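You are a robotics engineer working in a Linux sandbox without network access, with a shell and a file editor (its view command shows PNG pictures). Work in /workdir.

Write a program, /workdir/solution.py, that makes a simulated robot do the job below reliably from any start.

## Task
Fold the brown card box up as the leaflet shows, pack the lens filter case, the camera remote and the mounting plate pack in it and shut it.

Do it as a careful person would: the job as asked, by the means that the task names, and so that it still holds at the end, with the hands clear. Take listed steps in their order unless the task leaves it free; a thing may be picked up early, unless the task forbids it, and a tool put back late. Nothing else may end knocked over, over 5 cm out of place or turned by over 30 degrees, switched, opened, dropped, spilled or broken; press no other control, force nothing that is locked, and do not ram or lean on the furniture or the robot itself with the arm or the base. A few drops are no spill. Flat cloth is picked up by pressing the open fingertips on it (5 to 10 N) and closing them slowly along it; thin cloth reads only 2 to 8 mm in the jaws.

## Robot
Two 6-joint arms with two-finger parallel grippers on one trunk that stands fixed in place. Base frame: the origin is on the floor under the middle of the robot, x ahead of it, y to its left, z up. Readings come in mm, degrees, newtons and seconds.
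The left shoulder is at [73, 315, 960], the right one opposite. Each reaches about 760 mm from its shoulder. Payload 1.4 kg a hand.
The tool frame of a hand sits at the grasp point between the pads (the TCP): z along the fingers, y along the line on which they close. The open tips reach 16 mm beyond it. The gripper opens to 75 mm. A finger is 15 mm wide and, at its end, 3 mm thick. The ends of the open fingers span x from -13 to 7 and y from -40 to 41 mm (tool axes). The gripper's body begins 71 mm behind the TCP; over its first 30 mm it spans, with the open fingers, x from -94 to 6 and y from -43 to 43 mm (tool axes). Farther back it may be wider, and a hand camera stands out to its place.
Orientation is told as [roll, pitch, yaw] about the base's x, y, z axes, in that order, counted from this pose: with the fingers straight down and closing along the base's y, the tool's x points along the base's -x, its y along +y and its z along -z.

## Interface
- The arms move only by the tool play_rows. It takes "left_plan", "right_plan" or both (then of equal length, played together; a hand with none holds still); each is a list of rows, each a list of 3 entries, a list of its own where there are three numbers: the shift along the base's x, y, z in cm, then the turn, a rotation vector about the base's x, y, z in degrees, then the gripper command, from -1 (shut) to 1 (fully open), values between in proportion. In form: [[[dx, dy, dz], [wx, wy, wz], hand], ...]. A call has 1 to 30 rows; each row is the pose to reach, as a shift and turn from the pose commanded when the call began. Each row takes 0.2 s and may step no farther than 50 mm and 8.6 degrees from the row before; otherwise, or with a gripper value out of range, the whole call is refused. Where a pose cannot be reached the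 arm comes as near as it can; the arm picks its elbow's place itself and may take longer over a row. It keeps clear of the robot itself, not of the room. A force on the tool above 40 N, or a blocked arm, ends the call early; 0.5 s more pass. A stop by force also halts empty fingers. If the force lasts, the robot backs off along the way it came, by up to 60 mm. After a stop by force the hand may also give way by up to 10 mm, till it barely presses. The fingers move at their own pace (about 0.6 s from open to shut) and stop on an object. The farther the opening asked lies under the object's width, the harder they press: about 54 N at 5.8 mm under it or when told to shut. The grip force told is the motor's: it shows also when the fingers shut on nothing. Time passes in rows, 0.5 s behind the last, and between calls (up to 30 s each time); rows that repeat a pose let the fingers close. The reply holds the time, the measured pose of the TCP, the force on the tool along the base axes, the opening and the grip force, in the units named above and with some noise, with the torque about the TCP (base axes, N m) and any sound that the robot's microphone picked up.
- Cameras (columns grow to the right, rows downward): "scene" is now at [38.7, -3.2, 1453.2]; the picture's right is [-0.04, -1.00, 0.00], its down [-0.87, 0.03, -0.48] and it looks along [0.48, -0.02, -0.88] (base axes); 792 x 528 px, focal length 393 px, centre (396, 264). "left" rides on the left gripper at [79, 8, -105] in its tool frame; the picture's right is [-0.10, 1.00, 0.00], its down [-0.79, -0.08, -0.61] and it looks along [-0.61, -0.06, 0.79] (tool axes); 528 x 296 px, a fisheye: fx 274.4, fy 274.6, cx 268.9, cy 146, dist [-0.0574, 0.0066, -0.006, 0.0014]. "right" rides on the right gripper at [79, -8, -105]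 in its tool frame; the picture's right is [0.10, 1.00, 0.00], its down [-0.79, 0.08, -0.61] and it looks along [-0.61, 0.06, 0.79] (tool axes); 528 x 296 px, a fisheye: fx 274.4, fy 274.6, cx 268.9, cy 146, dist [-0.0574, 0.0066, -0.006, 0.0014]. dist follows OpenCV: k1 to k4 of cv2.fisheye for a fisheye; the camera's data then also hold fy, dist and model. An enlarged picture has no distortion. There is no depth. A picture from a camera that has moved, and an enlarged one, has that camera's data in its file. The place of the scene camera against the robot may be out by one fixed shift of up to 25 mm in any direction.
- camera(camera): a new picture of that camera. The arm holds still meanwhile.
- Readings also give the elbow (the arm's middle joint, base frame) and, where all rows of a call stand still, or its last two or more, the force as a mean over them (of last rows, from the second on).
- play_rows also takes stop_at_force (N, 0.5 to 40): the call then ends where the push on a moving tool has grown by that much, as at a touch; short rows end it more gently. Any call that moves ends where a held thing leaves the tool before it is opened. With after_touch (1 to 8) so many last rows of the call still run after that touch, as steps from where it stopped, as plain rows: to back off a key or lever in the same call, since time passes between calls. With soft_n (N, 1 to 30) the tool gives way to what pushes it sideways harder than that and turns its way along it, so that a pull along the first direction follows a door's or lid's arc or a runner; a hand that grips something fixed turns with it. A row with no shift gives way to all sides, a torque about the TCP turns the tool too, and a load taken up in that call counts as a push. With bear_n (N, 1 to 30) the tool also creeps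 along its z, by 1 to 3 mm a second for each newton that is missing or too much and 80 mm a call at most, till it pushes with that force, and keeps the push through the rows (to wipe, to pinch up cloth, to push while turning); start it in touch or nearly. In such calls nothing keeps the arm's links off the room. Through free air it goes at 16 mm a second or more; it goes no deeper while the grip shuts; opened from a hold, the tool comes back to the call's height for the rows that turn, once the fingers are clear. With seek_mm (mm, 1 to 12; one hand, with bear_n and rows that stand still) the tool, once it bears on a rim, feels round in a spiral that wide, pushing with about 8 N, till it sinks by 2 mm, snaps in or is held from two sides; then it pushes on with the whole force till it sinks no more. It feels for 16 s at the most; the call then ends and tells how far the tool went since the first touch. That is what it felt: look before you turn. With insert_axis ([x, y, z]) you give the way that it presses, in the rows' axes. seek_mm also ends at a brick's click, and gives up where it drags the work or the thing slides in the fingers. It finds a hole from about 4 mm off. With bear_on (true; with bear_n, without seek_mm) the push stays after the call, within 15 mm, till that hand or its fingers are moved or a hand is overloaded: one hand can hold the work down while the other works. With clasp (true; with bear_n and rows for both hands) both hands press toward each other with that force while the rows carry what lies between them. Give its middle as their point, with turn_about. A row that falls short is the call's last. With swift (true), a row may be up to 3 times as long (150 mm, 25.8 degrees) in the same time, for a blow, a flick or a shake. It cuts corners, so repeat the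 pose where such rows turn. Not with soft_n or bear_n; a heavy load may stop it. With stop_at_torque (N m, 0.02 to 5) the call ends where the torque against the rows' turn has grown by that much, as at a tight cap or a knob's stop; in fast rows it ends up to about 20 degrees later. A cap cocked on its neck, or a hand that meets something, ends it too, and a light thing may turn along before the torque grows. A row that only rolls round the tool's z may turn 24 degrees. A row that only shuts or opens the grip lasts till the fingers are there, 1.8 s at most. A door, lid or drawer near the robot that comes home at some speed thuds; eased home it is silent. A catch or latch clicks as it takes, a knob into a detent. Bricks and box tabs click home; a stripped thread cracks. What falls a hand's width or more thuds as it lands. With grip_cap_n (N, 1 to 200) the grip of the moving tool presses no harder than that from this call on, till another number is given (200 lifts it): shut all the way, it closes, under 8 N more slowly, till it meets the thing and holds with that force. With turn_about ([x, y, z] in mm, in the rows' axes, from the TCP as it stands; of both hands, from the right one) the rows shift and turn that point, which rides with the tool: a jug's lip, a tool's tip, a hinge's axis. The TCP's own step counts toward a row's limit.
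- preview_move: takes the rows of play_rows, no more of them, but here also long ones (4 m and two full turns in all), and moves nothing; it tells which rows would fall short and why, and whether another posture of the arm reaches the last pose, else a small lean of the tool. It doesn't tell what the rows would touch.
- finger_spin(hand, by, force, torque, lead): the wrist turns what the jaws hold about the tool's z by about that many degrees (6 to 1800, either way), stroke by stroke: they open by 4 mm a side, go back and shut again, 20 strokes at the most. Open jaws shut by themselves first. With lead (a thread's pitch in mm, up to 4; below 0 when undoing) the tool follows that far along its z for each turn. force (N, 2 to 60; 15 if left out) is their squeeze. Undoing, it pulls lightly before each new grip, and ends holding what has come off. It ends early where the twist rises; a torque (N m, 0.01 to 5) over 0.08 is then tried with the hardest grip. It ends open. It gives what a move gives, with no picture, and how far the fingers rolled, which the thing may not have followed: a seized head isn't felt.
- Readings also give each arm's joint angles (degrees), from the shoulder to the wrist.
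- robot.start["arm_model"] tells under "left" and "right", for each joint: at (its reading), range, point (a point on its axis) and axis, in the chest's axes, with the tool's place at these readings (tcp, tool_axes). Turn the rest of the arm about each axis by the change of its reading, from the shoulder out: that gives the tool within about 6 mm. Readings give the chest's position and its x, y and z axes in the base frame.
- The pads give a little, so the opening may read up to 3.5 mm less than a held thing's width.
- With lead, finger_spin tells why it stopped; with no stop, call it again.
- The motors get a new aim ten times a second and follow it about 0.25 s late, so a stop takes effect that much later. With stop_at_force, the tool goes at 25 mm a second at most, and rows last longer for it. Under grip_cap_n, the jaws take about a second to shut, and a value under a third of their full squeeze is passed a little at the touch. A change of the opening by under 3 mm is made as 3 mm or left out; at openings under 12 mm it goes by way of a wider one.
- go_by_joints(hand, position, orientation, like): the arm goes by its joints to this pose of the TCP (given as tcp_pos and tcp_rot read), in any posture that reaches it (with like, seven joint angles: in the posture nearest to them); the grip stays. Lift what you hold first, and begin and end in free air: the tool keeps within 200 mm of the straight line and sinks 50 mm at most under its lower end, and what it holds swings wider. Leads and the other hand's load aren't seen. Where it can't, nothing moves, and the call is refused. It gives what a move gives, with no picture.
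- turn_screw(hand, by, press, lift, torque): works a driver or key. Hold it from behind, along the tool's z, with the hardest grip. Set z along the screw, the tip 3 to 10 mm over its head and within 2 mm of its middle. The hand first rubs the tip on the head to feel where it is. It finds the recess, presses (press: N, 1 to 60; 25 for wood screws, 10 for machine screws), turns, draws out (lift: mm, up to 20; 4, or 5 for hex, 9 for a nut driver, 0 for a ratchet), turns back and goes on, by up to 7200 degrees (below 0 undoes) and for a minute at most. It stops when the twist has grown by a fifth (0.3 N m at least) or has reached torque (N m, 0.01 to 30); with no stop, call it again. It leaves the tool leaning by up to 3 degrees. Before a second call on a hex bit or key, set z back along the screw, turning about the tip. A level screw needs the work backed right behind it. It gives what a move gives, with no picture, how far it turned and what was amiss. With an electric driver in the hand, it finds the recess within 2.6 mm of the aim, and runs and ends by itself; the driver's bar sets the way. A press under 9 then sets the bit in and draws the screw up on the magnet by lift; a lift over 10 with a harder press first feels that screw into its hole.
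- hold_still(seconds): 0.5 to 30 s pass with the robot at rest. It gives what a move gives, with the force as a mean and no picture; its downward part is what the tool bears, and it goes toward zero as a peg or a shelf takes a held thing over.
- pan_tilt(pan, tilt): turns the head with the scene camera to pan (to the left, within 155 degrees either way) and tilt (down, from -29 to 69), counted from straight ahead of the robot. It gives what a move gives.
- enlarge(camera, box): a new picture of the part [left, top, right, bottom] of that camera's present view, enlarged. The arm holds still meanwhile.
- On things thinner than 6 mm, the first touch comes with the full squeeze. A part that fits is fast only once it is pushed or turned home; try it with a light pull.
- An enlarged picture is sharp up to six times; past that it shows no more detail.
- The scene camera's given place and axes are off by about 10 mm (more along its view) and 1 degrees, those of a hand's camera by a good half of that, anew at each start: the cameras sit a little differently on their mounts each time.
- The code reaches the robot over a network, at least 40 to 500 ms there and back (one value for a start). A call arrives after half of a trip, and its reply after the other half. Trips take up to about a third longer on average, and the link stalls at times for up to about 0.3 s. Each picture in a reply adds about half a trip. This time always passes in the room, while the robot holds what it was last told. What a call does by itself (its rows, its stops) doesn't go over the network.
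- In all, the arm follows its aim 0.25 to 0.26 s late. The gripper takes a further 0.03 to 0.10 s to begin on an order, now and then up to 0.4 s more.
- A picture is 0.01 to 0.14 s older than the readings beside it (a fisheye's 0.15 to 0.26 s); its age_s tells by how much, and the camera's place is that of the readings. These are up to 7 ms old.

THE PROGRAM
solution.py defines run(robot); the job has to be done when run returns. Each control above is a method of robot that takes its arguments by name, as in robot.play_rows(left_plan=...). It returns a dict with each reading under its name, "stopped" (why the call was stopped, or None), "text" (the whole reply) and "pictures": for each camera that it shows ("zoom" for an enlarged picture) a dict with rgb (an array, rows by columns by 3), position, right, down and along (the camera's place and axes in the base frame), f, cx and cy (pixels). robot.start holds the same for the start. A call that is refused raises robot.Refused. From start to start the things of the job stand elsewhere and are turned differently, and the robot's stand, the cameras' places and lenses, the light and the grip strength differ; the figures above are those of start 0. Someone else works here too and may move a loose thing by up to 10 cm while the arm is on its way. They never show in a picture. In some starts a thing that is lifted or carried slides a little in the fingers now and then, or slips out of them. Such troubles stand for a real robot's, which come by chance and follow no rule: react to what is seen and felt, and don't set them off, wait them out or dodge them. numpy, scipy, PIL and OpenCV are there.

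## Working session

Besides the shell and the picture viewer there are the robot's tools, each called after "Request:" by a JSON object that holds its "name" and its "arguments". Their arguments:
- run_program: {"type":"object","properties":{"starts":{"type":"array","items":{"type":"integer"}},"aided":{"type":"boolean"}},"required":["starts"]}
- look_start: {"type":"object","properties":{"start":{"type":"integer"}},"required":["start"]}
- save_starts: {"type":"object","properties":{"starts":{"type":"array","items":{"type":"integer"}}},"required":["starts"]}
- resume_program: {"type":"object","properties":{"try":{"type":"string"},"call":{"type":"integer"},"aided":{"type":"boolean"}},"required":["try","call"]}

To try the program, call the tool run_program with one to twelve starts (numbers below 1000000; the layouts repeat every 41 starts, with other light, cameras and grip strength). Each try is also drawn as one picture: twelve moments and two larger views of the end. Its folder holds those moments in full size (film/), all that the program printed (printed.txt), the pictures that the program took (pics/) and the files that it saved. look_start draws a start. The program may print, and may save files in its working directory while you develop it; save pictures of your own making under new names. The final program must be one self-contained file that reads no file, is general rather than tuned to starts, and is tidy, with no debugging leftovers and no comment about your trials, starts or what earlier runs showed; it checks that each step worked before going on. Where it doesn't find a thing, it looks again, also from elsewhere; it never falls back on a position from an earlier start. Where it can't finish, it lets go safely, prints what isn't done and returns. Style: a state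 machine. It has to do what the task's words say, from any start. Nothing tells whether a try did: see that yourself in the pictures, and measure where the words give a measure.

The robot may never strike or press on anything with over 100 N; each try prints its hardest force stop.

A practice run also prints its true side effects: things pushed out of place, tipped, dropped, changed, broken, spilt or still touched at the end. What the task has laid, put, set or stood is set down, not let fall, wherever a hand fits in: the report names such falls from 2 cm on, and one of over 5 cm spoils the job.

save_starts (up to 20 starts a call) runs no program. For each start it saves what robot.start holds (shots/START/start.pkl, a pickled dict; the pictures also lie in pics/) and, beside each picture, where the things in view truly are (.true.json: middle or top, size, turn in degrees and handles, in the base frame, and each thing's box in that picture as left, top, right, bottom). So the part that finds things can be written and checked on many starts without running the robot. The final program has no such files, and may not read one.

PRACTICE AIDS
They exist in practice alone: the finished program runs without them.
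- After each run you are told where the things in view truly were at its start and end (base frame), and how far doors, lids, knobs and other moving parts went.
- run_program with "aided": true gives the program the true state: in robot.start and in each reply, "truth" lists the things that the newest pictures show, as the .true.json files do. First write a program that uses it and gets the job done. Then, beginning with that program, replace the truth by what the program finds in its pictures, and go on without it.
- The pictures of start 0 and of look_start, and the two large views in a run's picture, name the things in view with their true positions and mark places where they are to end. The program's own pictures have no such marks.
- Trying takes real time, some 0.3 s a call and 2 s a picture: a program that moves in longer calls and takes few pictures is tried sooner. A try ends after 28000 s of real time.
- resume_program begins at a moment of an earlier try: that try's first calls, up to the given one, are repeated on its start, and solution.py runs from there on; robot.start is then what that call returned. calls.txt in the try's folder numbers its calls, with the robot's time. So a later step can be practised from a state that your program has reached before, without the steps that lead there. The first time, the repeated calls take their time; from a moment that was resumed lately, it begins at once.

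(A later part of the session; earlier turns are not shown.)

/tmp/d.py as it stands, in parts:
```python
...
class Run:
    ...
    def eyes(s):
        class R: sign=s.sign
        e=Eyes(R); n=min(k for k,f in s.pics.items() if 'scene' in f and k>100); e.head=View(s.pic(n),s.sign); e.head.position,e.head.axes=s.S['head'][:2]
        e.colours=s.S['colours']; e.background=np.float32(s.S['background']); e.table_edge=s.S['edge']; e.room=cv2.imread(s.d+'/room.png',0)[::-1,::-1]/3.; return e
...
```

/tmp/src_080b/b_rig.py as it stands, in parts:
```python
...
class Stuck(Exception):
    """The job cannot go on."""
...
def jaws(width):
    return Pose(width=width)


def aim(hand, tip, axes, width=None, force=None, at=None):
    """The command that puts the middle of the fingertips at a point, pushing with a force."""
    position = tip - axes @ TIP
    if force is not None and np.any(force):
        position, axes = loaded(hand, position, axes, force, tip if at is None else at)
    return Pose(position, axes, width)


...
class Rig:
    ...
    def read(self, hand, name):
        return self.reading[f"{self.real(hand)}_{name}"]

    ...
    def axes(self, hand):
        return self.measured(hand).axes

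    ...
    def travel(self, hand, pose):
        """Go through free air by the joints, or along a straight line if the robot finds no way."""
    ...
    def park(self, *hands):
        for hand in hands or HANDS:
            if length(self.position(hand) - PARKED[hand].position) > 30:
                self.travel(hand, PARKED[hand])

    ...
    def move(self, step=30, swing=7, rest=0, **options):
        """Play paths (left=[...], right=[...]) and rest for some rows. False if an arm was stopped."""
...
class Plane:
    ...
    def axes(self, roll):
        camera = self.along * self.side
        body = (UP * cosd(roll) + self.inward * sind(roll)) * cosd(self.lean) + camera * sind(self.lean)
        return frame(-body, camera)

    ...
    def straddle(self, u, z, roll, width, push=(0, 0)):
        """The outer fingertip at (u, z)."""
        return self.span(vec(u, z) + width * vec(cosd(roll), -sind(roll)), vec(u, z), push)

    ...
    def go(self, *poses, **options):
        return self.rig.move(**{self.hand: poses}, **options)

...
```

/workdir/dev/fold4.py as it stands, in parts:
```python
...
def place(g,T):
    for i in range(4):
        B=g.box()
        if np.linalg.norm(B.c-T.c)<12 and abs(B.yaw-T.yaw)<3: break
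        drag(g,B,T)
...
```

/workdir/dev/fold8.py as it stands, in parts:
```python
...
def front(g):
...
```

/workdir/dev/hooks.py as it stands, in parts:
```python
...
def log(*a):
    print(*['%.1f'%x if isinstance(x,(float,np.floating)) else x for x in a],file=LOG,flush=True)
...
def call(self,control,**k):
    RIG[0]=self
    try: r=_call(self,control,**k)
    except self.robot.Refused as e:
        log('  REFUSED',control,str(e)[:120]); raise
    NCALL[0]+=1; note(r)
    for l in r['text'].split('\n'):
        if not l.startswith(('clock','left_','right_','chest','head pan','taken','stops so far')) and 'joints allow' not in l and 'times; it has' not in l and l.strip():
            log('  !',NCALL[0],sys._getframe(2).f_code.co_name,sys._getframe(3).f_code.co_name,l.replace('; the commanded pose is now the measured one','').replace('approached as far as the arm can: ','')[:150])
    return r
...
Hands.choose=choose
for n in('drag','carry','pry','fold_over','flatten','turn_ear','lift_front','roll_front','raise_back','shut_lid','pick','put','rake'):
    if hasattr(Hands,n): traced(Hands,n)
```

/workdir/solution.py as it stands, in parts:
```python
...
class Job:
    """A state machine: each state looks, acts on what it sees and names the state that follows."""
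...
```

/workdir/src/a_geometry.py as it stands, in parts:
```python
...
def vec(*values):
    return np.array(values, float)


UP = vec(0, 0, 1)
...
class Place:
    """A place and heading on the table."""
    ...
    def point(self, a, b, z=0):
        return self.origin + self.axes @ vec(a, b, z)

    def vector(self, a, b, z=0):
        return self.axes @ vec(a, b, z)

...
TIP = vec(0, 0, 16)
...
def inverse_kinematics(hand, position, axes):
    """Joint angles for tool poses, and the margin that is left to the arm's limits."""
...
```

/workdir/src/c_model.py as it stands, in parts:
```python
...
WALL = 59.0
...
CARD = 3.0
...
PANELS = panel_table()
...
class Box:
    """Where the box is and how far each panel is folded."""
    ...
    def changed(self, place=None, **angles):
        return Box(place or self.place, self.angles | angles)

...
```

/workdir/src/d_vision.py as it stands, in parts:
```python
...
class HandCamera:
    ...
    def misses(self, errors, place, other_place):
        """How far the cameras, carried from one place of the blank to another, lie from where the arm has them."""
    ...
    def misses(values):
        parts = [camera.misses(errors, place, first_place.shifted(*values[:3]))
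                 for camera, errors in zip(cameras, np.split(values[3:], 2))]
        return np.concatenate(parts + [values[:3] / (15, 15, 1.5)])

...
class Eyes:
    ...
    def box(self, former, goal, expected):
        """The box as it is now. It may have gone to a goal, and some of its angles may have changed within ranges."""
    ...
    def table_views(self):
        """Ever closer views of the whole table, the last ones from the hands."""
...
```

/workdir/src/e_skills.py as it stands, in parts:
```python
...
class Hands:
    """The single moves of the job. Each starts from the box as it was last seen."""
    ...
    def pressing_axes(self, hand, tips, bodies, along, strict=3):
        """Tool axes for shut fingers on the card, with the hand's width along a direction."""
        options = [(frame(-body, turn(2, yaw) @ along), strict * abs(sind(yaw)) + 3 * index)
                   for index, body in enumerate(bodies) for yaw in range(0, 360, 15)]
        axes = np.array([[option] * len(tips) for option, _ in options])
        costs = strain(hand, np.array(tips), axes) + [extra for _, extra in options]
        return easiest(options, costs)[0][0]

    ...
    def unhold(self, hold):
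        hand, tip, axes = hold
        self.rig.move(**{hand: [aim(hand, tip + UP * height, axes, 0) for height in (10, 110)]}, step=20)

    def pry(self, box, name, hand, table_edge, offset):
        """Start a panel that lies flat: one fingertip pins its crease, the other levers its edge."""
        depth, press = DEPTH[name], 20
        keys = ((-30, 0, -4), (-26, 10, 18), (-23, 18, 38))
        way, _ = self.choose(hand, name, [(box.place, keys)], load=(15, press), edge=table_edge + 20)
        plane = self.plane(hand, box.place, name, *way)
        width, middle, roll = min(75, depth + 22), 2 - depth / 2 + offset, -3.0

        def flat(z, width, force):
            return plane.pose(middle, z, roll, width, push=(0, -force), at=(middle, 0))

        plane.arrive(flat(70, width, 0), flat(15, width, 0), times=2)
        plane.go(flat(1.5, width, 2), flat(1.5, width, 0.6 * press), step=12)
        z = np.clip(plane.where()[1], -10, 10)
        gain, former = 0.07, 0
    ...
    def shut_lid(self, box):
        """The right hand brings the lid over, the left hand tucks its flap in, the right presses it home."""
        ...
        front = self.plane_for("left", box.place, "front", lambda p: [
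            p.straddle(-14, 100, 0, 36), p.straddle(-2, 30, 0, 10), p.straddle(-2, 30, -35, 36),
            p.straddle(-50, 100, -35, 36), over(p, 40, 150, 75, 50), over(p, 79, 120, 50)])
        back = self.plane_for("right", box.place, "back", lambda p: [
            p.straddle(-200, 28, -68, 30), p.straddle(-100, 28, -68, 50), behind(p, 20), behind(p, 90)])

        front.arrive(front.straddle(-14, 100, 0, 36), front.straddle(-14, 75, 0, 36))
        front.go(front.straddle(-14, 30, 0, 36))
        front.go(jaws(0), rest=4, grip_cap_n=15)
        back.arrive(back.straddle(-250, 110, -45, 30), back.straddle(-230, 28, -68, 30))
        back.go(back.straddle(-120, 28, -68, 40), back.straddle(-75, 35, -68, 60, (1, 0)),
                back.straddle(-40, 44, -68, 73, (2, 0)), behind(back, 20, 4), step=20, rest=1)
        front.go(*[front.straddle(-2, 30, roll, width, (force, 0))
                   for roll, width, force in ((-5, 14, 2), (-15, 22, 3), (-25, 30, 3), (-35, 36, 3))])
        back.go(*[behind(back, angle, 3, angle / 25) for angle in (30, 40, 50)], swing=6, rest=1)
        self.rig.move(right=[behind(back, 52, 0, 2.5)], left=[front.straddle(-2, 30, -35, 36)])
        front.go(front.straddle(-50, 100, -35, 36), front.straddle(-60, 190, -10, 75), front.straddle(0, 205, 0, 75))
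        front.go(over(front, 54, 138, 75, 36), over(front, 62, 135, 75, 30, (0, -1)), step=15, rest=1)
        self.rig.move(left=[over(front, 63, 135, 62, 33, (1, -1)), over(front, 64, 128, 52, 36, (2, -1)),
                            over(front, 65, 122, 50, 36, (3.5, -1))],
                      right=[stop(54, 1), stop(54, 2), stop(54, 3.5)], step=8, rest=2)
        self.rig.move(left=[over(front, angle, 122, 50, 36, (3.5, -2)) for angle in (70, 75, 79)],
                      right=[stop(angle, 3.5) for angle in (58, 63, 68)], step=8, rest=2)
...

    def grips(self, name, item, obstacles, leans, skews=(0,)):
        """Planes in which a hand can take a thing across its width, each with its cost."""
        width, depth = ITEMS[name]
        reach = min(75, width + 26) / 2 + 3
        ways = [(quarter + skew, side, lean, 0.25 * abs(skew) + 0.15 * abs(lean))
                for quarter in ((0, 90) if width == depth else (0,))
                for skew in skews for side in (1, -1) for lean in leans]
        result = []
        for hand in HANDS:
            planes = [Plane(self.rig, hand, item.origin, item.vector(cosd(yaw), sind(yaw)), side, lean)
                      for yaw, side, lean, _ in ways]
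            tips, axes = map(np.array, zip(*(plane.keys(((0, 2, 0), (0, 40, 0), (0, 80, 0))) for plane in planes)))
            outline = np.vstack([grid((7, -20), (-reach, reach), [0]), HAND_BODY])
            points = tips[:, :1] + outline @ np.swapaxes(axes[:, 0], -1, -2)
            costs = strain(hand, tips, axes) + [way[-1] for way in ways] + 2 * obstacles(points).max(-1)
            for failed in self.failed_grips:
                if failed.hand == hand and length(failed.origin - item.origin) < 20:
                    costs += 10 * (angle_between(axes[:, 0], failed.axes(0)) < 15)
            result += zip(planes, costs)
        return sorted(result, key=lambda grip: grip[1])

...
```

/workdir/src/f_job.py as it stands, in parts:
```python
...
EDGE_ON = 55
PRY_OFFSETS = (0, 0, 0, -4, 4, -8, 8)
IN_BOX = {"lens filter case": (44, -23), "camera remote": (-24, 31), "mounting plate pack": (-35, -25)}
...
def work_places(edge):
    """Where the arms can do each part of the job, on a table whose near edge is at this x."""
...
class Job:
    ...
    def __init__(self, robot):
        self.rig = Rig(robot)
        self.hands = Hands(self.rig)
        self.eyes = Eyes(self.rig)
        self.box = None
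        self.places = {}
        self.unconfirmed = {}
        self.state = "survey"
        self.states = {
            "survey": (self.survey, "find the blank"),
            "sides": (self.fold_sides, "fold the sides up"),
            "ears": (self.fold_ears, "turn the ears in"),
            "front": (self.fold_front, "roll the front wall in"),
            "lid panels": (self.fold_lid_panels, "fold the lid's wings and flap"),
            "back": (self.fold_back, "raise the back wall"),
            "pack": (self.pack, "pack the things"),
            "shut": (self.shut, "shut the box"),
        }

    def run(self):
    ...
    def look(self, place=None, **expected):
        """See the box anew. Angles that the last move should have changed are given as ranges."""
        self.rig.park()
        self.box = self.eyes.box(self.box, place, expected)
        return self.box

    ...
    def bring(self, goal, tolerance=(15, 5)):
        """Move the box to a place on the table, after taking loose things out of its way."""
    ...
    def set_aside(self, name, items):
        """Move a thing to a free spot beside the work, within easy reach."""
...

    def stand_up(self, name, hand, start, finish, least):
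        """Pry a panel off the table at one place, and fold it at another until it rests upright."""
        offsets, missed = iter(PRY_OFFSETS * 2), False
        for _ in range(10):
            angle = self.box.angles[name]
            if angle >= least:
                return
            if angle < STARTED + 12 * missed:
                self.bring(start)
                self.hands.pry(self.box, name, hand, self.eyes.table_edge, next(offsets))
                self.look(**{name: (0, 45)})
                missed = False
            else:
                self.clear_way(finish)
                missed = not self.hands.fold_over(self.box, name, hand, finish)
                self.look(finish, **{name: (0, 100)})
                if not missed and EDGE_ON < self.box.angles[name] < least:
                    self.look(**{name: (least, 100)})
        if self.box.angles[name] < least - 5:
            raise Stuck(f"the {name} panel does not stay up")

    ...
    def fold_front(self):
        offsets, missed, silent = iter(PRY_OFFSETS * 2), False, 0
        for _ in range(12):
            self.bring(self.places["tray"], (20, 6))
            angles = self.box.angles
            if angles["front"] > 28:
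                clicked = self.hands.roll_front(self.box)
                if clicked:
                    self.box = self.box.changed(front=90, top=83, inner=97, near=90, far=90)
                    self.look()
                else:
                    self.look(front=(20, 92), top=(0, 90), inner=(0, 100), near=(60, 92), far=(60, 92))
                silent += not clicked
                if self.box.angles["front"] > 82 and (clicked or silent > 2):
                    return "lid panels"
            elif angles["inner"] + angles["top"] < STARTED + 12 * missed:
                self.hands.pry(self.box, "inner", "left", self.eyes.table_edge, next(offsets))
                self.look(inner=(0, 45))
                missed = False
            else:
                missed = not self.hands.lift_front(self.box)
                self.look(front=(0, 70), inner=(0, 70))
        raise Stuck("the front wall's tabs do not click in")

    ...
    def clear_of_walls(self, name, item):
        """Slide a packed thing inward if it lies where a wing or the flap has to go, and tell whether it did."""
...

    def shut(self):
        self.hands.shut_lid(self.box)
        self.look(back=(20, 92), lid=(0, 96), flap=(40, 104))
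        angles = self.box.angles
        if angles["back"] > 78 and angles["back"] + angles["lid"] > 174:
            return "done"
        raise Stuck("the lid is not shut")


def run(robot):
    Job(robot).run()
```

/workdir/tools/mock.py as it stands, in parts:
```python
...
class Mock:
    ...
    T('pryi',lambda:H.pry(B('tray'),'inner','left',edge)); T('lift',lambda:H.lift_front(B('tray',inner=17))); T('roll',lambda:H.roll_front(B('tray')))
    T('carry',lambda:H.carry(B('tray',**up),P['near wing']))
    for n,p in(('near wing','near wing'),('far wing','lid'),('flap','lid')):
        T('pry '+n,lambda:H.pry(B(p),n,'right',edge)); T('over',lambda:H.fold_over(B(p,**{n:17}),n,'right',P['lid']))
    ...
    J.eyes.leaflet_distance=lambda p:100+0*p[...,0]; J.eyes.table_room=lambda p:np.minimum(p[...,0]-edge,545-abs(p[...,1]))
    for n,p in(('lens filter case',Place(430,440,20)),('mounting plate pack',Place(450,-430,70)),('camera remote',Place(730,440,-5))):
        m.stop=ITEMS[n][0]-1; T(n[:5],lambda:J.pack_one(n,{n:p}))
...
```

```bash
cd /workdir && for s in 3 18 10 32 37 28; do echo "== $s"; grep -n -A0 -E "seat_tabs|roll_front|unhold" runs/080_start$s/log.txt | cut -c1-210; grep -B3 "lift_front" runs/080_start$s/log.txt | grep -E "^ +[0-9]+ \(" | tail -1; done; cat > /tmp/s1.py <<'E'
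exec(open('/tmp/d.py').read())
H=Hands(None)
for P in (Place(390,140,10),Place(400,140,10),Place(410,140,10),Place(420,150,10),Place(410,140,5),Place(410,140,15),Place(410,110,10),Place(410,170,10)):
    plane=H.plane('left',P,'front',-42,side=-1); o=[]
    for lean,z,force in((24,12,4),(24,16,12),(24,16,20),(24,16,25),(24,20,0),(10,100,0)):
        plane.lean=-lean; tip,axes=plane.point(3.4,z),plane.axes(0); p=aim('left',tip,axes,0,-force*UP,tip+axes@vec(-90,0,-87)); j,m=inverse_kinematics('left',p.position,p.axes); o.append((j[3],m))
    print(P.x,P.y,P.yaw,np.array(o).T.tolist().__repr__()[:0],np.array(o).ravel(),j)
    for b,lean in((-15,(-5,-25)),):
        tip=P.point(0,b,3); axes=H.pressing_axes('right',[tip],[P.vector(*np.tan(np.radians(lean)),1)],P.vector(1,0),25)
        print('   hold',[np.round(inverse_kinematics('right',tip+UP*h-axes@TIP,axes)[1]) for h in(0,60,110)],inverse_kinematics('right',tip+UP*110-axes@TIP,axes)[0])
E
python3 /tmp/s1.py
```

```text
== 3
65:  ! 447 go seat_tabs stopped in row 1 (left hand): the force on the tool passed its limit at 40 N (the readings are from after the stop)
66:  ! 453 go seat_tabs heard: click, click
67:  ! 455 unhold roll_front right hand out of reach, row 11 (row 11: the arm can't take that pose from this posture; short by 9.0 mm and 0.0 degrees)
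68:433 roll_front -> True
    415 (399,133,13) c3=15
== 18
60:  ! 366 go seat_tabs stopped in row 1 (left hand): the force on the tool passed its limit at 40 N (the readings are from after the stop)
61:  ! 372 go seat_tabs heard: click, click
62:  ! 374 unhold roll_front right hand out of reach, row 12 (row 12: the arm can't take that pose from this posture; short by 18.0 mm and 0.0 degrees)
63:352 roll_front -> True
    332 (408,136,10) f=76 c3=19 | true nf:87 c3:16
== 10
58:  ! 372 go seat_tabs left hand out of reach, row 1 (row 1: the arm can't take that pose from this posture; short by 0.0 mm and 3.0 degrees)
59:  ! 373 go seat_tabs stopped in row 3 (left hand): the force on the tool passed its limit at 45 N (the readings are from after the stop)
60:  ! 380 unhold roll_front right hand out of reach, row 12 (row 12: the arm can't take that pose from this posture; short by 17.0 mm and 0.0 degrees)
61:358 roll_front -> False
--
64:  ! 394 go roll_front stopped in row 7 (left hand): the held thing left the tool
65:  ! 399 go seat_tabs left hand out of reach, row 1 (row 1: the arm can't take that pose from this posture; short by 0.0 mm and 3.0 degrees)
66:  ! 400 go seat_tabs stopped in row 4 (left hand): the force on the tool passed its limit at 42 N (the readings are from after the stop)
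67:  ! 403 go seat_tabs left hand out of reach, row 1 (row 1: the arm can't take that pose from this posture; short by 0.0 mm and 4.0 degrees)
68:  ! 404 go seat_tabs stopped in row 3 (left hand): the force on the tool passed its limit at 50 N (the readings are from after the stop)
69:  ! 407 unhold roll_front right hand out of reach, row 12 (row 12: the arm can't take that pose from this posture; short by 15.0 mm and 0.0 degrees)
70:384 roll_front -> False
--
74:  ! 419 go roll_front stopped in row 3 (left hand): the held thing left the tool
75:  ! 423 go seat_tabs stopped in row 10 (left hand): the held thing left the tool
76:  ! 427 go seat_tabs left hand out of reach, row 1 (row 1: the arm can't take that pose from this posture; short by 0.0 mm and 4.0 degrees)
77:  ! 428 go seat_tabs stopped in row 3 (left hand): the force on the tool passed its limit at 45 N (the readings are from after the stop)
78:  ! 433 go seat_tabs heard: click, click
79:411 roll_front -> True
    340 (391,137,13) c3=18
== 32
68:  ! 438 go seat_tabs stopped in row 2 (left hand): the force on the tool passed its limit at 40 N (the readings are from after the stop)
69:  ! 444 go seat_tabs heard: click, click
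70:  ! 446 unhold roll_front right hand out of reach, row 11 (row 11: the arm can't take that pose from this posture; short by 17.0 mm and 0.0 degrees)
71:424 roll_front -> True
    406 (399,133,12) c3=22 q0.54
== 37
80:  ! 382 go seat_tabs stopped in row 2 (left hand): the force on the tool passed its limit at 40 N (the readings are from after the stop)
81:  ! 388 go seat_tabs heard: click, click
82:  ! 390 unhold roll_front right hand out of reach, row 11 (row 11: the arm can't take that pose from this posture; short by 13.0 mm and 0.0 degrees)
83:368 roll_front -> True
== 28
58:  ! 397 go seat_tabs heard: click, click
59:377 roll_front -> True
    358 (394,132,14) 
390.0 140.0 10.0  [59.4 28.6 58.8 29.2 57.6 30.4 56.9 31.1 61.2 26.8 59.5 28.5] [-11.   26.8 103.   59.5  -3.6 -20.7]
   hold [np.float64(44.0), np.float64(37.0), np.float64(26.0)] [43.3 56.6 50.4 54.8 18.  37.2]
400.0 140.0 10.0  [61.2 26.8 60.6 27.4 59.4 28.6 58.7 29.3 63.  25.  60.6 27.4] [-10.7  28.7 100.   60.6  -3.5 -20.4]
   hold [np.float64(36.0), np.float64(30.0), np.float64(19.0)] [42.5 59.6 44.8 57.7 18.2 36.4]
410.0 140.0 10.0  [63.1 24.9 62.5 25.5 61.3 26.7 60.6 27.4 64.8 23.2 61.7 26.3] [-10.4  30.7  97.   61.7  -3.5 -20.1]
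   hold [np.float64(28.0), np.float64(22.0), np.float64(11.0)] [41.8 63.2 37.8 61.3 18.4 35.7]
420.0 150.0 10.0  [65.  23.  64.4 23.6 63.2 24.8 62.5 25.5 66.7 21.3 62.8 25.2] [ -8.7  32.4  94.3  62.8  -3.2 -18.4]
   hold [np.float64(14.0), np.float64(8.0), np.float64(-2.0)] [41.9 75.3 13.8 73.1 18.4 35.8]
410.0 140.0 5.0  [65.5 22.5 64.8 23.2 63.6 24.4 62.9 25.1 67.2 20.8 63.  25. ] [-10.5  32.4  94.2  63.   -2.7 -15.2]
   hold [np.float64(38.0), np.float64(32.0), np.float64(21.0)] [42.1 58.6 46.8 55.3 16.8 40.9]
410.0 140.0 15.0  [60.6 27.4 60.1 27.9 58.9 29.1 58.2 29.8 62.4 25.6 60.4 27.6] [-10.5  29.   99.6  60.4  -4.3 -25.1]
   hold [np.float64(18.0), np.float64(12.0), np.float64(1.0)] [41.6 71.6 21.  71.3 20.  30.4]
410.0 110.0 10.0  [63.6 24.4 63.  25.  61.8 26.2 61.1 26.9 65.3 22.7 62.2 25.8] [-14.9  31.9  95.   62.2  -4.2 -24.5]
   hold [np.float64(47.0), np.float64(40.0), np.float64(29.0)] [39.3 55.4 52.4 55.2 19.2 33.2]
410.0 170.0 10.0  [63.  25.  62.3 25.7 61.1 26.9 60.4 27.6 64.7 23.3 61.5 26.5] [ -5.8  29.9  98.2  61.5  -2.7 -15.6]
   hold [np.float64(11.0), np.float64(11.0), np.float64(11.0)] [  51.5   50.    62.1   47.3   15.3 -107.5]
```

```bash
cd /workdir && ls runs/080_start18 runs/080_start18/film; sed -n '353,378p' runs/080_start18/calls.txt | cut -c1-200; sed -n '359,382p' runs/080_start10/calls.txt | cut -c1-200; for s in 3 18 10 32 37 28; do grep -A1 "lift_front" runs/080_start$s/log.txt | tail -1; done; for s in 0 5 6 8; do grep -A1 "lift_front" runs/077_start$s/log.txt | tail -1;  grep  "seat_tabs" runs/077_start$s/log.txt | cut -c1-120; done
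```

```text
runs/080_start18:
calls.txt
data.pkl
film
film.png
log.txt
pics
printed.txt
room.png
solution.py

runs/080_start18/film:
00_0s.png
01_65s.png
02_121s.png
03_227s.png
04_410s.png
05_537s.png
06_662s.png
07_811s.png
08_894s.png
09_934s.png
10_975s.png
11_1016s.png
353 463.5 s go_by_joints
354 465.1 s play_rows
355 467.7 s play_rows
356 468.8 s go_by_joints
357 471.5 s play_rows
358 472.3 s play_rows
359 476.6 s play_rows
360 478.8 s play_rows
361 480.0 s play_rows
362 482.1 s play_rows
363 484.7 s play_rows
364 487.1 s play_rows
365 489.1 s play_rows
366 490.0 s play_rows
367 492.3 s play_rows
368 494.1 s play_rows
369 496.1 s play_rows
370 498.0 s play_rows
371 500.0 s play_rows
372 501.5 s play_rows
373 502.7 s play_rows
374 505.8 s play_rows
375 507.1 s go_by_joints
376 508.9 s go_by_joints
377 509.0 s enlarge
378 509.5 s camera
359 593.0 s go_by_joints
360 594.9 s play_rows
361 597.8 s play_rows
362 599.3 s go_by_joints
363 602.4 s play_rows
364 603.5 s play_rows
365 608.1 s play_rows
366 611.1 s play_rows
367 612.7 s play_rows
368 615.0 s play_rows
369 618.5 s play_rows
370 621.1 s play_rows
371 623.3 s play_rows
372 625.4 s play_rows
373 627.0 s play_rows
374 629.3 s play_rows
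375 631.4 s play_rows
376 633.6 s play_rows
377 635.8 s play_rows
378 637.3 s play_rows
379 638.8 s play_rows
380 642.2 s play_rows
381 643.9 s go_by_joints
382 646.0 s go_by_joints
    432 (399,133,13) c1=48 c3=40
    350 (409,131,10) ff=86 c1=44 c3=42 | true nf:87
    357 (393,135,13) c1=45 c3=46 | true nf:88
    423 (400,130,13) ff=88 c1=44 c3=48 q0.60 | true c3:44
    367 (406,134,12) c1=48 c3=40 | true  POS [-0.8 -1.4] 1.0
    376 (395,127,14) c1=44 c3=40
    335 (407,132,11) c1=44 c3=48
  ! 350 go seat_tabs stopped in row 1 (left hand): the force on the tool passed its limit at 40 N (the readings are from
  ! 356 go seat_tabs heard: click, click
    330 (387,130,12) c1=44 c3=45
  ! 344 go seat_tabs stopped in row 1 (left hand): the force on the tool passed its limit at 40 N (the readings are from
  ! 350 go seat_tabs heard: click, click
    353 (384,136,11) c1=41 c3=48 | true f:78 c3:44
  ! 370 go seat_tabs heard: click, click
    358 (380,134,12) c1=45 c3=44
  ! 375 go seat_tabs heard: click, click
```

```bash
cd /workdir && python3 - <<'E'
def sub(f,a,b,n=1):
    s=open(f).read(); assert s.count(a)>=1,(f,a); open(f,'w').write(s.replace(a,b) if n==0 else s.replace(a,b,n))
S='src/e_skills.py'; J='src/f_job.py'
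sub(S,"[aim(hand, tip + UP * height, axes, 0) for height in (10, 110)]","[aim(hand, tip + lift, axes, 0) for lift in (10 * UP, 50 * UP - 65 * axes[:, 2])]")
sub(S,"2 - depth / 2 + offset, -3.0","2 - depth / 2 + offset + 3 * min(0, plane.inward[0]), -3.0")
sub(J,"PRY_OFFSETS = (0, 0, 0, -4, 4, -8, 8)","PRY_OFFSETS = (0, -6, 0, 5, -11, -5, 9)")
sub(J,'''    def stand_up(self, name, hand, start, finish, least):
        """Pry a panel off the table at one place, and fold it at another until it rests upright."""
        offsets, missed = iter(PRY_OFFSETS * 2), False
        for _ in range(10):
''','''    def pry(self, name, hand):
        """Pry at a panel. After a miss, the fingers land a little differently."""
        before = self.box.angles[name]
        offset = PRY_OFFSETS[self.misses[name] % len(PRY_OFFSETS)]
        self.hands.pry(self.box, name, hand, self.eyes.table_edge, offset)
        self.misses[name] += self.look(**{name: (0, 45)}).angles[name] < max(before + 2, 5)

    def stand_up(self, name, hand, start, finish, least):
        """Pry a panel off the table at one place, and fold it at another until it rests upright."""
        missed = False
        for _ in range(14):
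''')
sub(J,'''                self.hands.pry(self.box, name, hand, self.eyes.table_edge, next(offsets))
                self.look(**{name: (0, 45)})
''','''                self.pry(name, hand)
''')
sub(J,'''        offsets, missed, silent = iter(PRY_OFFSETS * 2), False, 0
        for _ in range(12):''','''        missed, silent = False, 0
        for _ in range(16):''')
sub(J,'''                self.hands.pry(self.box, "inner", "left", self.eyes.table_edge, next(offsets))
                self.look(inner=(0, 45))
''','''                self.pry("inner", "left")
''')
sub(J,"silent > 2","silent > 3")
sub(J,"        self.unconfirmed = {}\n","        self.unconfirmed = {}\n        self.misses = dict.fromkeys(PANELS, 0)\n")
s=open(J).read(); i=s.index("    def shut(self):"); j=s.index("def run(robot):")
s=s[:i]+'''    def shut(self):
        for _ in range(5):
            if self.box.angles["back"] + self.box.angles["lid"] > 160:
                self.hands.press_lid(self.box)
            else:
                self.bring(self.places["back"], (20, 6))
                self.hands.shut_lid(self.box)
            angles = self.look(back=(20, 92), lid=(0, 96), flap=(40, 104)).angles
            if angles["back"] > 78 and angles["back"] + angles["lid"] > 174:
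                return "done"
        raise Stuck("the lid does not stay shut")


'''+s[j:]
open(J,'w').write(s)
sub(S,'''    def grips(self''','''    def press_lid(self, box):
        """Press a lid home whose flap has gone in part of the way."""
        tip = box.place.point(0, 45, CARD + WALL)
        axes = self.pressing_axes("left", [tip, tip + 90 * UP], [UP, vec(-0.3, 0.2, 1)], box.place.vector(1, 0))
        self.rig.travel("left", aim("left", tip + 110 * UP, axes))
        self.rig.move(left=[aim("left", tip + 70 * UP, axes, 0)], rest=2)
        self.rig.move(left=[aim("left", tip, axes, 0, -force * UP) for force in (2, 8)], step=8, rest=10)
        self.rig.move(left=[aim("left", tip + height * UP, axes, 0) for height in (10, 90)], step=15)

    def grips(self''')
sub(S,'''        front.go(jaws(0), rest=4, grip_cap_n=15)
''','''        front.go(jaws(0), rest=4, grip_cap_n=15)
        lean_out = [front.straddle(-2, 30, roll, width, (force, 0))
                    for roll, width, force in ((-5, 14, 2), (-15, 22, 3), (-25, 30, 3), (-35, 36, 3))]
        if box.angles["lid"] > 28:
            front.go(*[front.straddle(-2, 30, roll, width) for roll, width in ((-15, 22), (-35, 36))])
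            lean_out = lean_out[-1:]
''')
sub(S,'''        front.go(*[front.straddle(-2, 30, roll, width, (force, 0))
                   for roll, width, force in ((-5, 14, 2), (-15, 22, 3), (-25, 30, 3), (-35, 36, 3))])
''','''        front.go(*lean_out)
''')
sub('dev/hooks.py',"'shut_lid',","'shut_lid','press_lid',")
sub('dev/hooks.py',"        log('  REFUSED',control,str(e)[:120]); raise","        log('  !',NCALL[0],'REFUSED',sys._getframe(2).f_code.co_name,control,str(e)[:60]); raise")
sub('tools/Q',"'shut_lid':'SH',","'shut_lid':'SH','press_lid':'PL',")
sub('tools/Q',"if w[1] in('pick','put','rake'):","if w[1] in('pick','put'):")
E
tools/mk dev/check.py && cat tools/mock.py | head -30
```

```text
"""dry run of all skills on an ideal robot: finds Python errors and poses out of reach"""
import sys,os; sys.path.insert(0,'/workdir'); os.chdir('/tmp')
import solution as S; from solution import *
class Mock:
    class Refused(Exception): pass
    def __init__(s):
        s.p={h:PARKED[h].position.copy() for h in HANDS}; s.R={h:FINGERS_DOWN for h in HANDS}; s.w={h:75 for h in HANDS}; s.stop=3; s.t=0; s.worst=99; s.start=s.reply()
    def reply(s):
        r={'text':'heard: click','stopped':None}
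        for h in HANDS: r.update({h+'_tcp_pos':s.p[h],h+'_tcp_rot':Rotation.from_matrix(s.R[h]@FINGERS_DOWN).as_euler('xyz',degrees=True),h+'_opening':max(s.w[h],s.stop),h+'_grasp_force':20*(s.w[h]<s.stop),h+'_ft_force':[0,0,10],h+'_ft_torque':[0,0,0]})
        return r
    def chk(s,h,p,R): s.worst=min(s.worst,inverse_kinematics(h,p,R)[1])
    def play_rows(s,**k):
        for h in HANDS:
            if h+'_plan' in k:
                a=np.zeros(3); A=np.eye(3)
                for d,w,g in k[h+'_plan']:
                    W=Rotation.from_rotvec(w,degrees=True).as_matrix(); assert length(np.array(d)-a)<=5 and angle_between(W,A)<=8.6; a=np.array(d); A=W; s.chk(h,s.p[h]+a*10,W@s.R[h])
                s.p[h]=s.p[h]+a*10; s.R[h]=A@s.R[h]; s.w[h]=(g+1)*37.5; n=len(k[h+'_plan'])
        s.t+=n*.2+.6; return s.reply()
    def go_by_joints(s,hand,position,orientation):
        s.p[hand]=np.array(position); s.R[hand]=Rotation.from_euler('xyz',orientation,degrees=True).as_matrix()@FINGERS_DOWN; s.chk(hand,s.p[hand],s.R[hand]); s.t+=1.7; return s.reply()
    def hold_still(s,seconds): s.t+=seconds; return s.reply()
S.log=lambda *a:None
for edge in map(int,sys.argv[1:]):
    m=Mock(); J=Job(m); H=J.hands; J.eyes.table_edge=edge; P=work_places(edge); out=[]
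    def T(n,f):
        m.worst=99; t=m.t; f(); out.append('%s %.0f/%.0fs'%(n,m.worst,m.t-t)); J.rig.park()
    B=lambda p,**a:Box(P[p],{k.replace('_',' '):v for k,v in a.items()}); up=dict(near=80,far=80)
    T('touch',lambda:H.touch({'left':P['near'].point(40,120),'right':P['near'].point(40,-170)}))
```

```bash
cd /workdir && python3 - <<'E'
s=open('tools/mock.py').read(); i=s.index("for edge in map")
open('tools/mock.py','w').write(s[:i])
E
cat > /tmp/m1.py <<'E'
exec(open('/workdir/tools/mock.py').read())
m=Mock(); J=Job(m); H=J.hands; J.eyes.table_edge=280; J.places=P=work_places(280); J.eyes.room=np.full((260,540),200.)
def T(n,f):
    m.worst=99; t=m.t; f(); print('%s %.0f/%.0fs'%(n,m.worst,m.t-t),end='; '); J.rig.park()
J.box=Box(P['back'],dict(near=90,far=90,front=90,top=83,inner=97,back=34,lid=10,flap=80,**{'near wing':90,'far wing':90}))
J.eyes.item=lambda *a:None; J.look=lambda *a,**k:J.box
ow=Hands.raking_way
def rw(s,*a):
    r=ow(s,*a); print('[',r[0].hand,r[0].side,r[1],round(r[2]),a[1].round(),']',end=''); return r
Hands.raking_way=rw
for p in((696,305,-19),(727,372,-159),(732,446,-5),(704,283,36),(716,332,-109),(760,400,90),(790,400,0),(647,448,176),(661,276,-17)):
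    T(str(p),lambda:J.set_aside('camera remote',{'camera remote':Place(*p)})); print()
T('press',lambda:H.press_lid(J.box)); T('shut',lambda:H.shut_lid(J.box)); T('shut2',lambda:H.shut_lid(J.box.changed(lid=50)))
for a,b in((-70,0),(70,0),(0,70),(0,-75)):
    T('wall',lambda:J.clear_of_walls('camera remote',Place(*P['back'].point(a,b)[:2],0 if a else 90))); print()
J.eyes.from_hand=J.eyes.from_head=J.eyes.picture=J.eyes.enlarged=lambda *a:None
T('views',lambda:list(J.eyes.table_views()))
E
python3 /tmp/m1.py
```

```text
[ left -1 50 -24 [-108.   18.    0.] ](696, 305, -19) 21/11s; 
[ left -1 57 -25 [-109.  -12.    0.] ](727, 372, -159) 29/11s; 
[ left -1 57 -25 [-107.  -23.    0.] ](732, 446, -5) 29/11s; 
(704, 283, 36) 12/4s; 
(716, 332, -109) 16/4s; 
[ left -1 57 0 [-109.  -16.    0.] ](760, 400, 90) 29/11s; 
[ left -1 57 5 [-109.  -15.    0.] ](790, 400, 0) 12/11s; 
(647, 448, 176) 16/4s; 
(661, 276, -17) 12/4s; 
press 14/10s; shut 20/41s; shut2 20/41s; [ left 1 20 0 [15.  0.  0.] ]wall 13/9s; 
[ left -1 20 0 [-15.   0.   0.] ]wall 52/9s; 
[ left -1 20 0 [  0. -21.   0.] ]wall 20/9s; 
[ left 1 20 0 [ 0. 18.  0.] ]wall 39/9s; 
views 6/37s; 
```

Request:
{"name": "run_program", "arguments": {"starts": [3,10,18,13,14,26,38,11,25,4,39,22], "aided": true}}

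```text
start 3: the program ran to its end; ended at 1003 s after 716 calls; force stops 2, the hardest at 40 N; side effects: none; picture: runs/083_start3/film.png
truly, at the start (base frame, mm): brown card box middle [505.0, -41.0, 741.0], turned 163.0 degrees; lens filter case middle [337.0, 188.0, 748.0], turned 79.0 degrees; brown card box inside top [504.0, -43.0, 743.0], turned 163.0 degrees; camera remote middle [696.0, 305.0, 748.0], turned -19.0 degrees; mounting plate pack middle [542.0, -445.0, 748.0], turned 100.0 degrees; brown card box right front ear middle [423.0, 106.0, 741.0], turned to -0.0 degrees (shut 90.0, open 0.0); brown card box right side middle [389.0, -6.0, 741.0], turned to -0.0 degrees (shut 90.0, open 0.0); brown card box right back ear middle [355.0, -119.0, 741.0], turned to 0.0 degrees (shut 90.0, open 0.0); brown card box right lid wing middle [330.0, -241.0, 741.0], turned to 0.0 degrees (shut 90.0, open 0.0); brown card box lid middle [437.0, -268.0, 741.0], turned to 0.0 degrees (shut 90.0, open 0.0); brown card box back wall middle [470.0, -157.0, 741.0], turned to -0.0 degrees (shut 90.0, open 0.0); brown card box front wall middle [540.0, 75.0, 741.0], turned to -0.0 degrees (shut 90.0, open 0.0); brown card box wall top middle [549.0, 107.0, 741.0], turned to -0.0 degrees (shut 90.0, open 0.0); brown card box inner wall middle [558.0, 138.0, 741.0], turned to -0.0 degrees (shut 90.0, open 0.0); brown card box lid flap middle [405.0, -375.0, 741.0], turned to 0.0 degrees (shut 90.0, open 0.0); brown card box left lid wing middle [541.0, -304.0, 741.0], turned to 0.0 degrees (shut 90.0, open 0.0)
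truly, at the end (base frame, mm): brown card box middle [414.0, 152.0, 741.0], turned -179.0 degrees; lens filter case middle [456.0, 132.0, 751.0], turned 0.0 degrees; camera remote middle [392.0, 183.0, 751.0], turned -89.0 degrees; brown card box wall top middle [412.0, 241.0, 801.0], turned to 80.1 degrees (shut 90.0, open 0.0); brown card box front wall middle [412.0, 244.0, 771.0], turned to 89.6 degrees (shut 90.0, open 0.0); brown card box inner wall middle [412.0, 237.0, 773.0], turned to 99.1 degrees (shut 90.0, open 0.0); brown card box lid flap middle [412.0, 232.0, 778.0], turned to 88.3 degrees (shut 90.0, open 0.0); brown card box right side middle [322.0, 150.0, 771.0], turned to 89.5 degrees (shut 90.0, open 0.0); brown card box right lid wing middle [328.0, 147.0, 778.0], turned to 93.0 degrees (shut 90.0, open 0.0); brown card box lid middle [414.0, 145.0, 801.0], turned to 91.5 degrees (shut 90.0, open 0.0)
truly, parts that move: brown card box right front ear turns from 90 (shut) to 0 (open) degrees: -0 at the start, -0.7 to 150.4 on the way, 89.6 at the end; brown card box right side turns from 90 (shut) to 0 (open) degrees: -0 at the start, -0 to 134.8 on the way, 89.5 at the end; brown card box right back ear turns from 90 (shut) to 0 (open) degrees: 0 at the start, -0.7 to 148.3 on the way, 89.5 at the end; brown card box right lid wing turns from 90 (shut) to 0 (open) degrees: 0 at the start, 0 to 157.7 on the way, 93 at the end; brown card box lid turns from 90 (shut) to 0 (open) degrees: 0 at the start, -1.3 to 91.9 on the way, 91.5 at the end; brown card box back wall turns from 90 (shut) to 0 (open) degrees: -0 at the start, -1 to 90.4 on the way, 87.8 at the end; brown card box front wall turns from 90 (shut) to 0 (open) degrees: -0 at the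 start, -0.2 to 90.6 on the way, 89.6 at the end; brown card box wall top turns from 90 (shut) to 0 (open) degrees: -0 at the start, -0.1 to 82 on the way, 80.1 at the end
The box is folded, packed and shut.

start 10: the program ran to its end; ended at 1299 s after 773 calls; force stops 3, the hardest at 48 N; side effects: none; picture: runs/083_start10/film.png
truly, at the start (base frame, mm): brown card box middle [500.0, 165.0, 741.0], turned 149.0 degrees; lens filter case middle [383.0, 430.0, 748.0], turned 66.0 degrees; brown card box inside top [500.0, 163.0, 743.0], turned 149.0 degrees; camera remote middle [727.0, 372.0, 748.0], turned -159.0 degrees; mounting plate pack middle [471.0, -377.0, 748.0], turned -74.0 degrees; brown card box right lid wing middle [283.0, 13.0, 741.0], turned to 0.0 degrees (shut 90.0, open 0.0); brown card box lid flap middle [323.0, -135.0, 741.0], turned to 0.0 degrees (shut 90.0, open 0.0); brown card box lid middle [379.0, -40.0, 741.0], turned to 0.0 degrees (shut 90.0, open 0.0); brown card box right side middle [396.0, 226.0, 741.0], turned to 0.0 degrees (shut 90.0, open 0.0); brown card box right front ear middle [456.0, 327.0, 741.0], turned to -0.0 degrees (shut 90.0, open 0.0); brown card box right back ear middle [336.0, 125.0, 741.0], turned to 0.0 degrees (shut 90.0, open 0.0); brown card box back wall middle [439.0, 60.0, 741.0], turned to -0.0 degrees (shut 90.0, open 0.0); brown card box left lid wing middle [472.0, -99.0, 741.0], turned to 0.0 degrees (shut 90.0, open 0.0); brown card box front wall middle [562.0, 269.0, 741.0], turned to -0.0 degrees (shut 90.0, open 0.0); brown card box wall top middle [579.0, 297.0, 741.0], turned to -0.0 degrees (shut 90.0, open 0.0); brown card box left back ear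 middle [544.0, 2.0, 741.0], turned to 0.0 degrees (shut 90.0, open 0.0)
truly, at the end (base frame, mm): brown card box middle [442.0, 133.0, 741.0], turned 179.0 degrees; camera remote middle [418.0, 164.0, 751.0], turned -91.0 degrees; brown card box wall top middle [444.0, 222.0, 801.0], turned to 81.2 degrees (shut 90.0, open 0.0); brown card box front wall middle [444.0, 225.0, 771.0], turned to 89.6 degrees (shut 90.0, open 0.0); brown card box inner wall middle [444.0, 218.0, 772.0], turned to 98.1 degrees (shut 90.0, open 0.0); brown card box lid flap middle [444.0, 213.0, 777.0], turned to 88.2 degrees (shut 90.0, open 0.0); brown card box right lid wing middle [356.0, 132.0, 778.0], turned to 91.9 degrees (shut 90.0, open 0.0); brown card box right side middle [350.0, 135.0, 771.0], turned to 89.5 degrees (shut 90.0, open 0.0); brown card box lid middle [442.0, 126.0, 801.0], turned to 91.6 degrees (shut 90.0, open 0.0)
truly, parts that move: brown card box right lid wing turns from 90 (shut) to 0 (open) degrees: 0 at the start, 0 to 155.7 on the way, 91.9 at the end; brown card box lid flap turns from 90 (shut) to 0 (open) degrees: 0 at the start, 0 to 136.3 on the way, 88.2 at the end; brown card box lid turns from 90 (shut) to 0 (open) degrees: 0 at the start, -1.2 to 91.9 on the way, 91.6 at the end; brown card box right side turns from 90 (shut) to 0 (open) degrees: 0 at the start, 0 to 135.3 on the way, 89.5 at the end; brown card box right front ear turns from 90 (shut) to 0 (open) degrees: -0 at the start, -1.2 to 150.2 on the way, 89.6 at the end; brown card box right back ear turns from 90 (shut) to 0 (open) degrees: 0 at the start, -1.2 to 147 on the way, 89.5 at the end; brown card box back wall turns from 90 (shut) to 0 (open) degrees: -0 at the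 start, -0.9 to 90.4 on the way, 87.8 at the end; brown card box left lid wing turns from 90 (shut) to 0 (open) degrees: 0 at the start, 0 to 154.7 on the way, 91.7 at the end
The box is folded, packed and shut.

start 18: the program ran to its end; ended at 987 s after 708 calls; force stops 0; side effects: none; picture: runs/083_start18/film.png
truly, at the start (base frame, mm): brown card box middle [487.0, 263.0, 741.0], turned 147.0 degrees; lens filter case middle [418.0, 542.0, 748.0], turned 72.0 degrees; brown card box inside top [486.0, 261.0, 743.0], turned 147.0 degrees; camera remote middle [732.0, 446.0, 748.0], turned -5.0 degrees; mounting plate pack middle [562.0, -412.0, 748.0], turned -55.0 degrees; brown card box right back ear middle [321.0, 230.0, 741.0], turned to 0.0 degrees (shut 90.0, open 0.0); brown card box right side middle [385.0, 329.0, 741.0], turned to 0.0 degrees (shut 90.0, open 0.0); brown card box lid flap middle [297.0, -30.0, 741.0], turned to 0.0 degrees (shut 90.0, open 0.0); brown card box lid middle [358.0, 64.0, 741.0], turned to -0.0 degrees (shut 90.0, open 0.0); brown card box back wall middle [421.0, 161.0, 741.0], turned to -0.0 degrees (shut 90.0, open 0.0); brown card box right front ear middle [449.0, 427.0, 741.0], turned to -0.0 degrees (shut 90.0, open 0.0); brown card box right lid wing middle [263.0, 120.0, 741.0], turned to 0.0 degrees (shut 90.0, open 0.0); brown card box left lid wing middle [448.0, 1.0, 741.0], turned to 0.0 degrees (shut 90.0, open 0.0); brown card box front wall middle [553.0, 365.0, 741.0], turned to -0.0 degrees (shut 90.0, open 0.0); brown card box wall top middle [571.0, 392.0, 741.0], turned to -0.0 degrees (shut 90.0, open 0.0); brown card box left back ear middle [524.0, 98.0,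 741.0], turned to 0.0 degrees (shut 90.0, open 0.0)
truly, at the end (base frame, mm): brown card box middle [432.0, 139.0, 741.0], turned 180.0 degrees; camera remote middle [409.0, 171.0, 751.0], turned -90.0 degrees; brown card box wall top middle [433.0, 228.0, 801.0], turned to 86.6 degrees (shut 90.0, open 0.0); brown card box front wall middle [433.0, 231.0, 771.0], turned to 89.5 degrees (shut 90.0, open 0.0); brown card box inner wall middle [433.0, 224.0, 772.0], turned to 92.7 degrees (shut 90.0, open 0.0); brown card box lid flap middle [433.0, 219.0, 770.0], turned to 85.9 degrees (shut 90.0, open 0.0); brown card box right side middle [341.0, 140.0, 771.0], turned to 89.6 degrees (shut 90.0, open 0.0); brown card box right lid wing middle [346.0, 135.0, 774.0], turned to 92.6 degrees (shut 90.0, open 0.0); brown card box lid middle [432.0, 132.0, 798.0], turned to 93.9 degrees (shut 90.0, open 0.0)
truly, parts that move: brown card box right back ear turns from 90 (shut) to 0 (open) degrees: 0 at the start, -1.2 to 145.9 on the way, 89.5 at the end; brown card box right side turns from 90 (shut) to 0 (open) degrees: 0 at the start, 0 to 135.2 on the way, 89.6 at the end; brown card box lid flap turns from 90 (shut) to 0 (open) degrees: 0 at the start, 0 to 136.8 on the way, 85.9 at the end; brown card box lid turns from 90 (shut) to 0 (open) degrees: -0 at the start, -1.2 to 94.2 on the way, 93.9 at the end; brown card box back wall turns from 90 (shut) to 0 (open) degrees: -0 at the start, -1.2 to 90.4 on the way, 88 at the end; brown card box right front ear turns from 90 (shut) to 0 (open) degrees: -0 at the start, -1.1 to 150.1 on the way, 89.6 at the end; brown card box right lid wing turns from 90 (shut) to 0 (open) degrees: 0 at the start, 0 to 157.5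 on the way, 92.6 at the end; brown card box left lid wing turns from 90 (shut) to 0 (open) degrees: 0 at the start, 0 to 154.6 on the way, 91.4 at the end
The box is folded, packed and shut.

start 13: the program ran to its end; ended at 1103 s after 772 calls; force stops 0; side effects: none; picture: runs/083_start13/film.png
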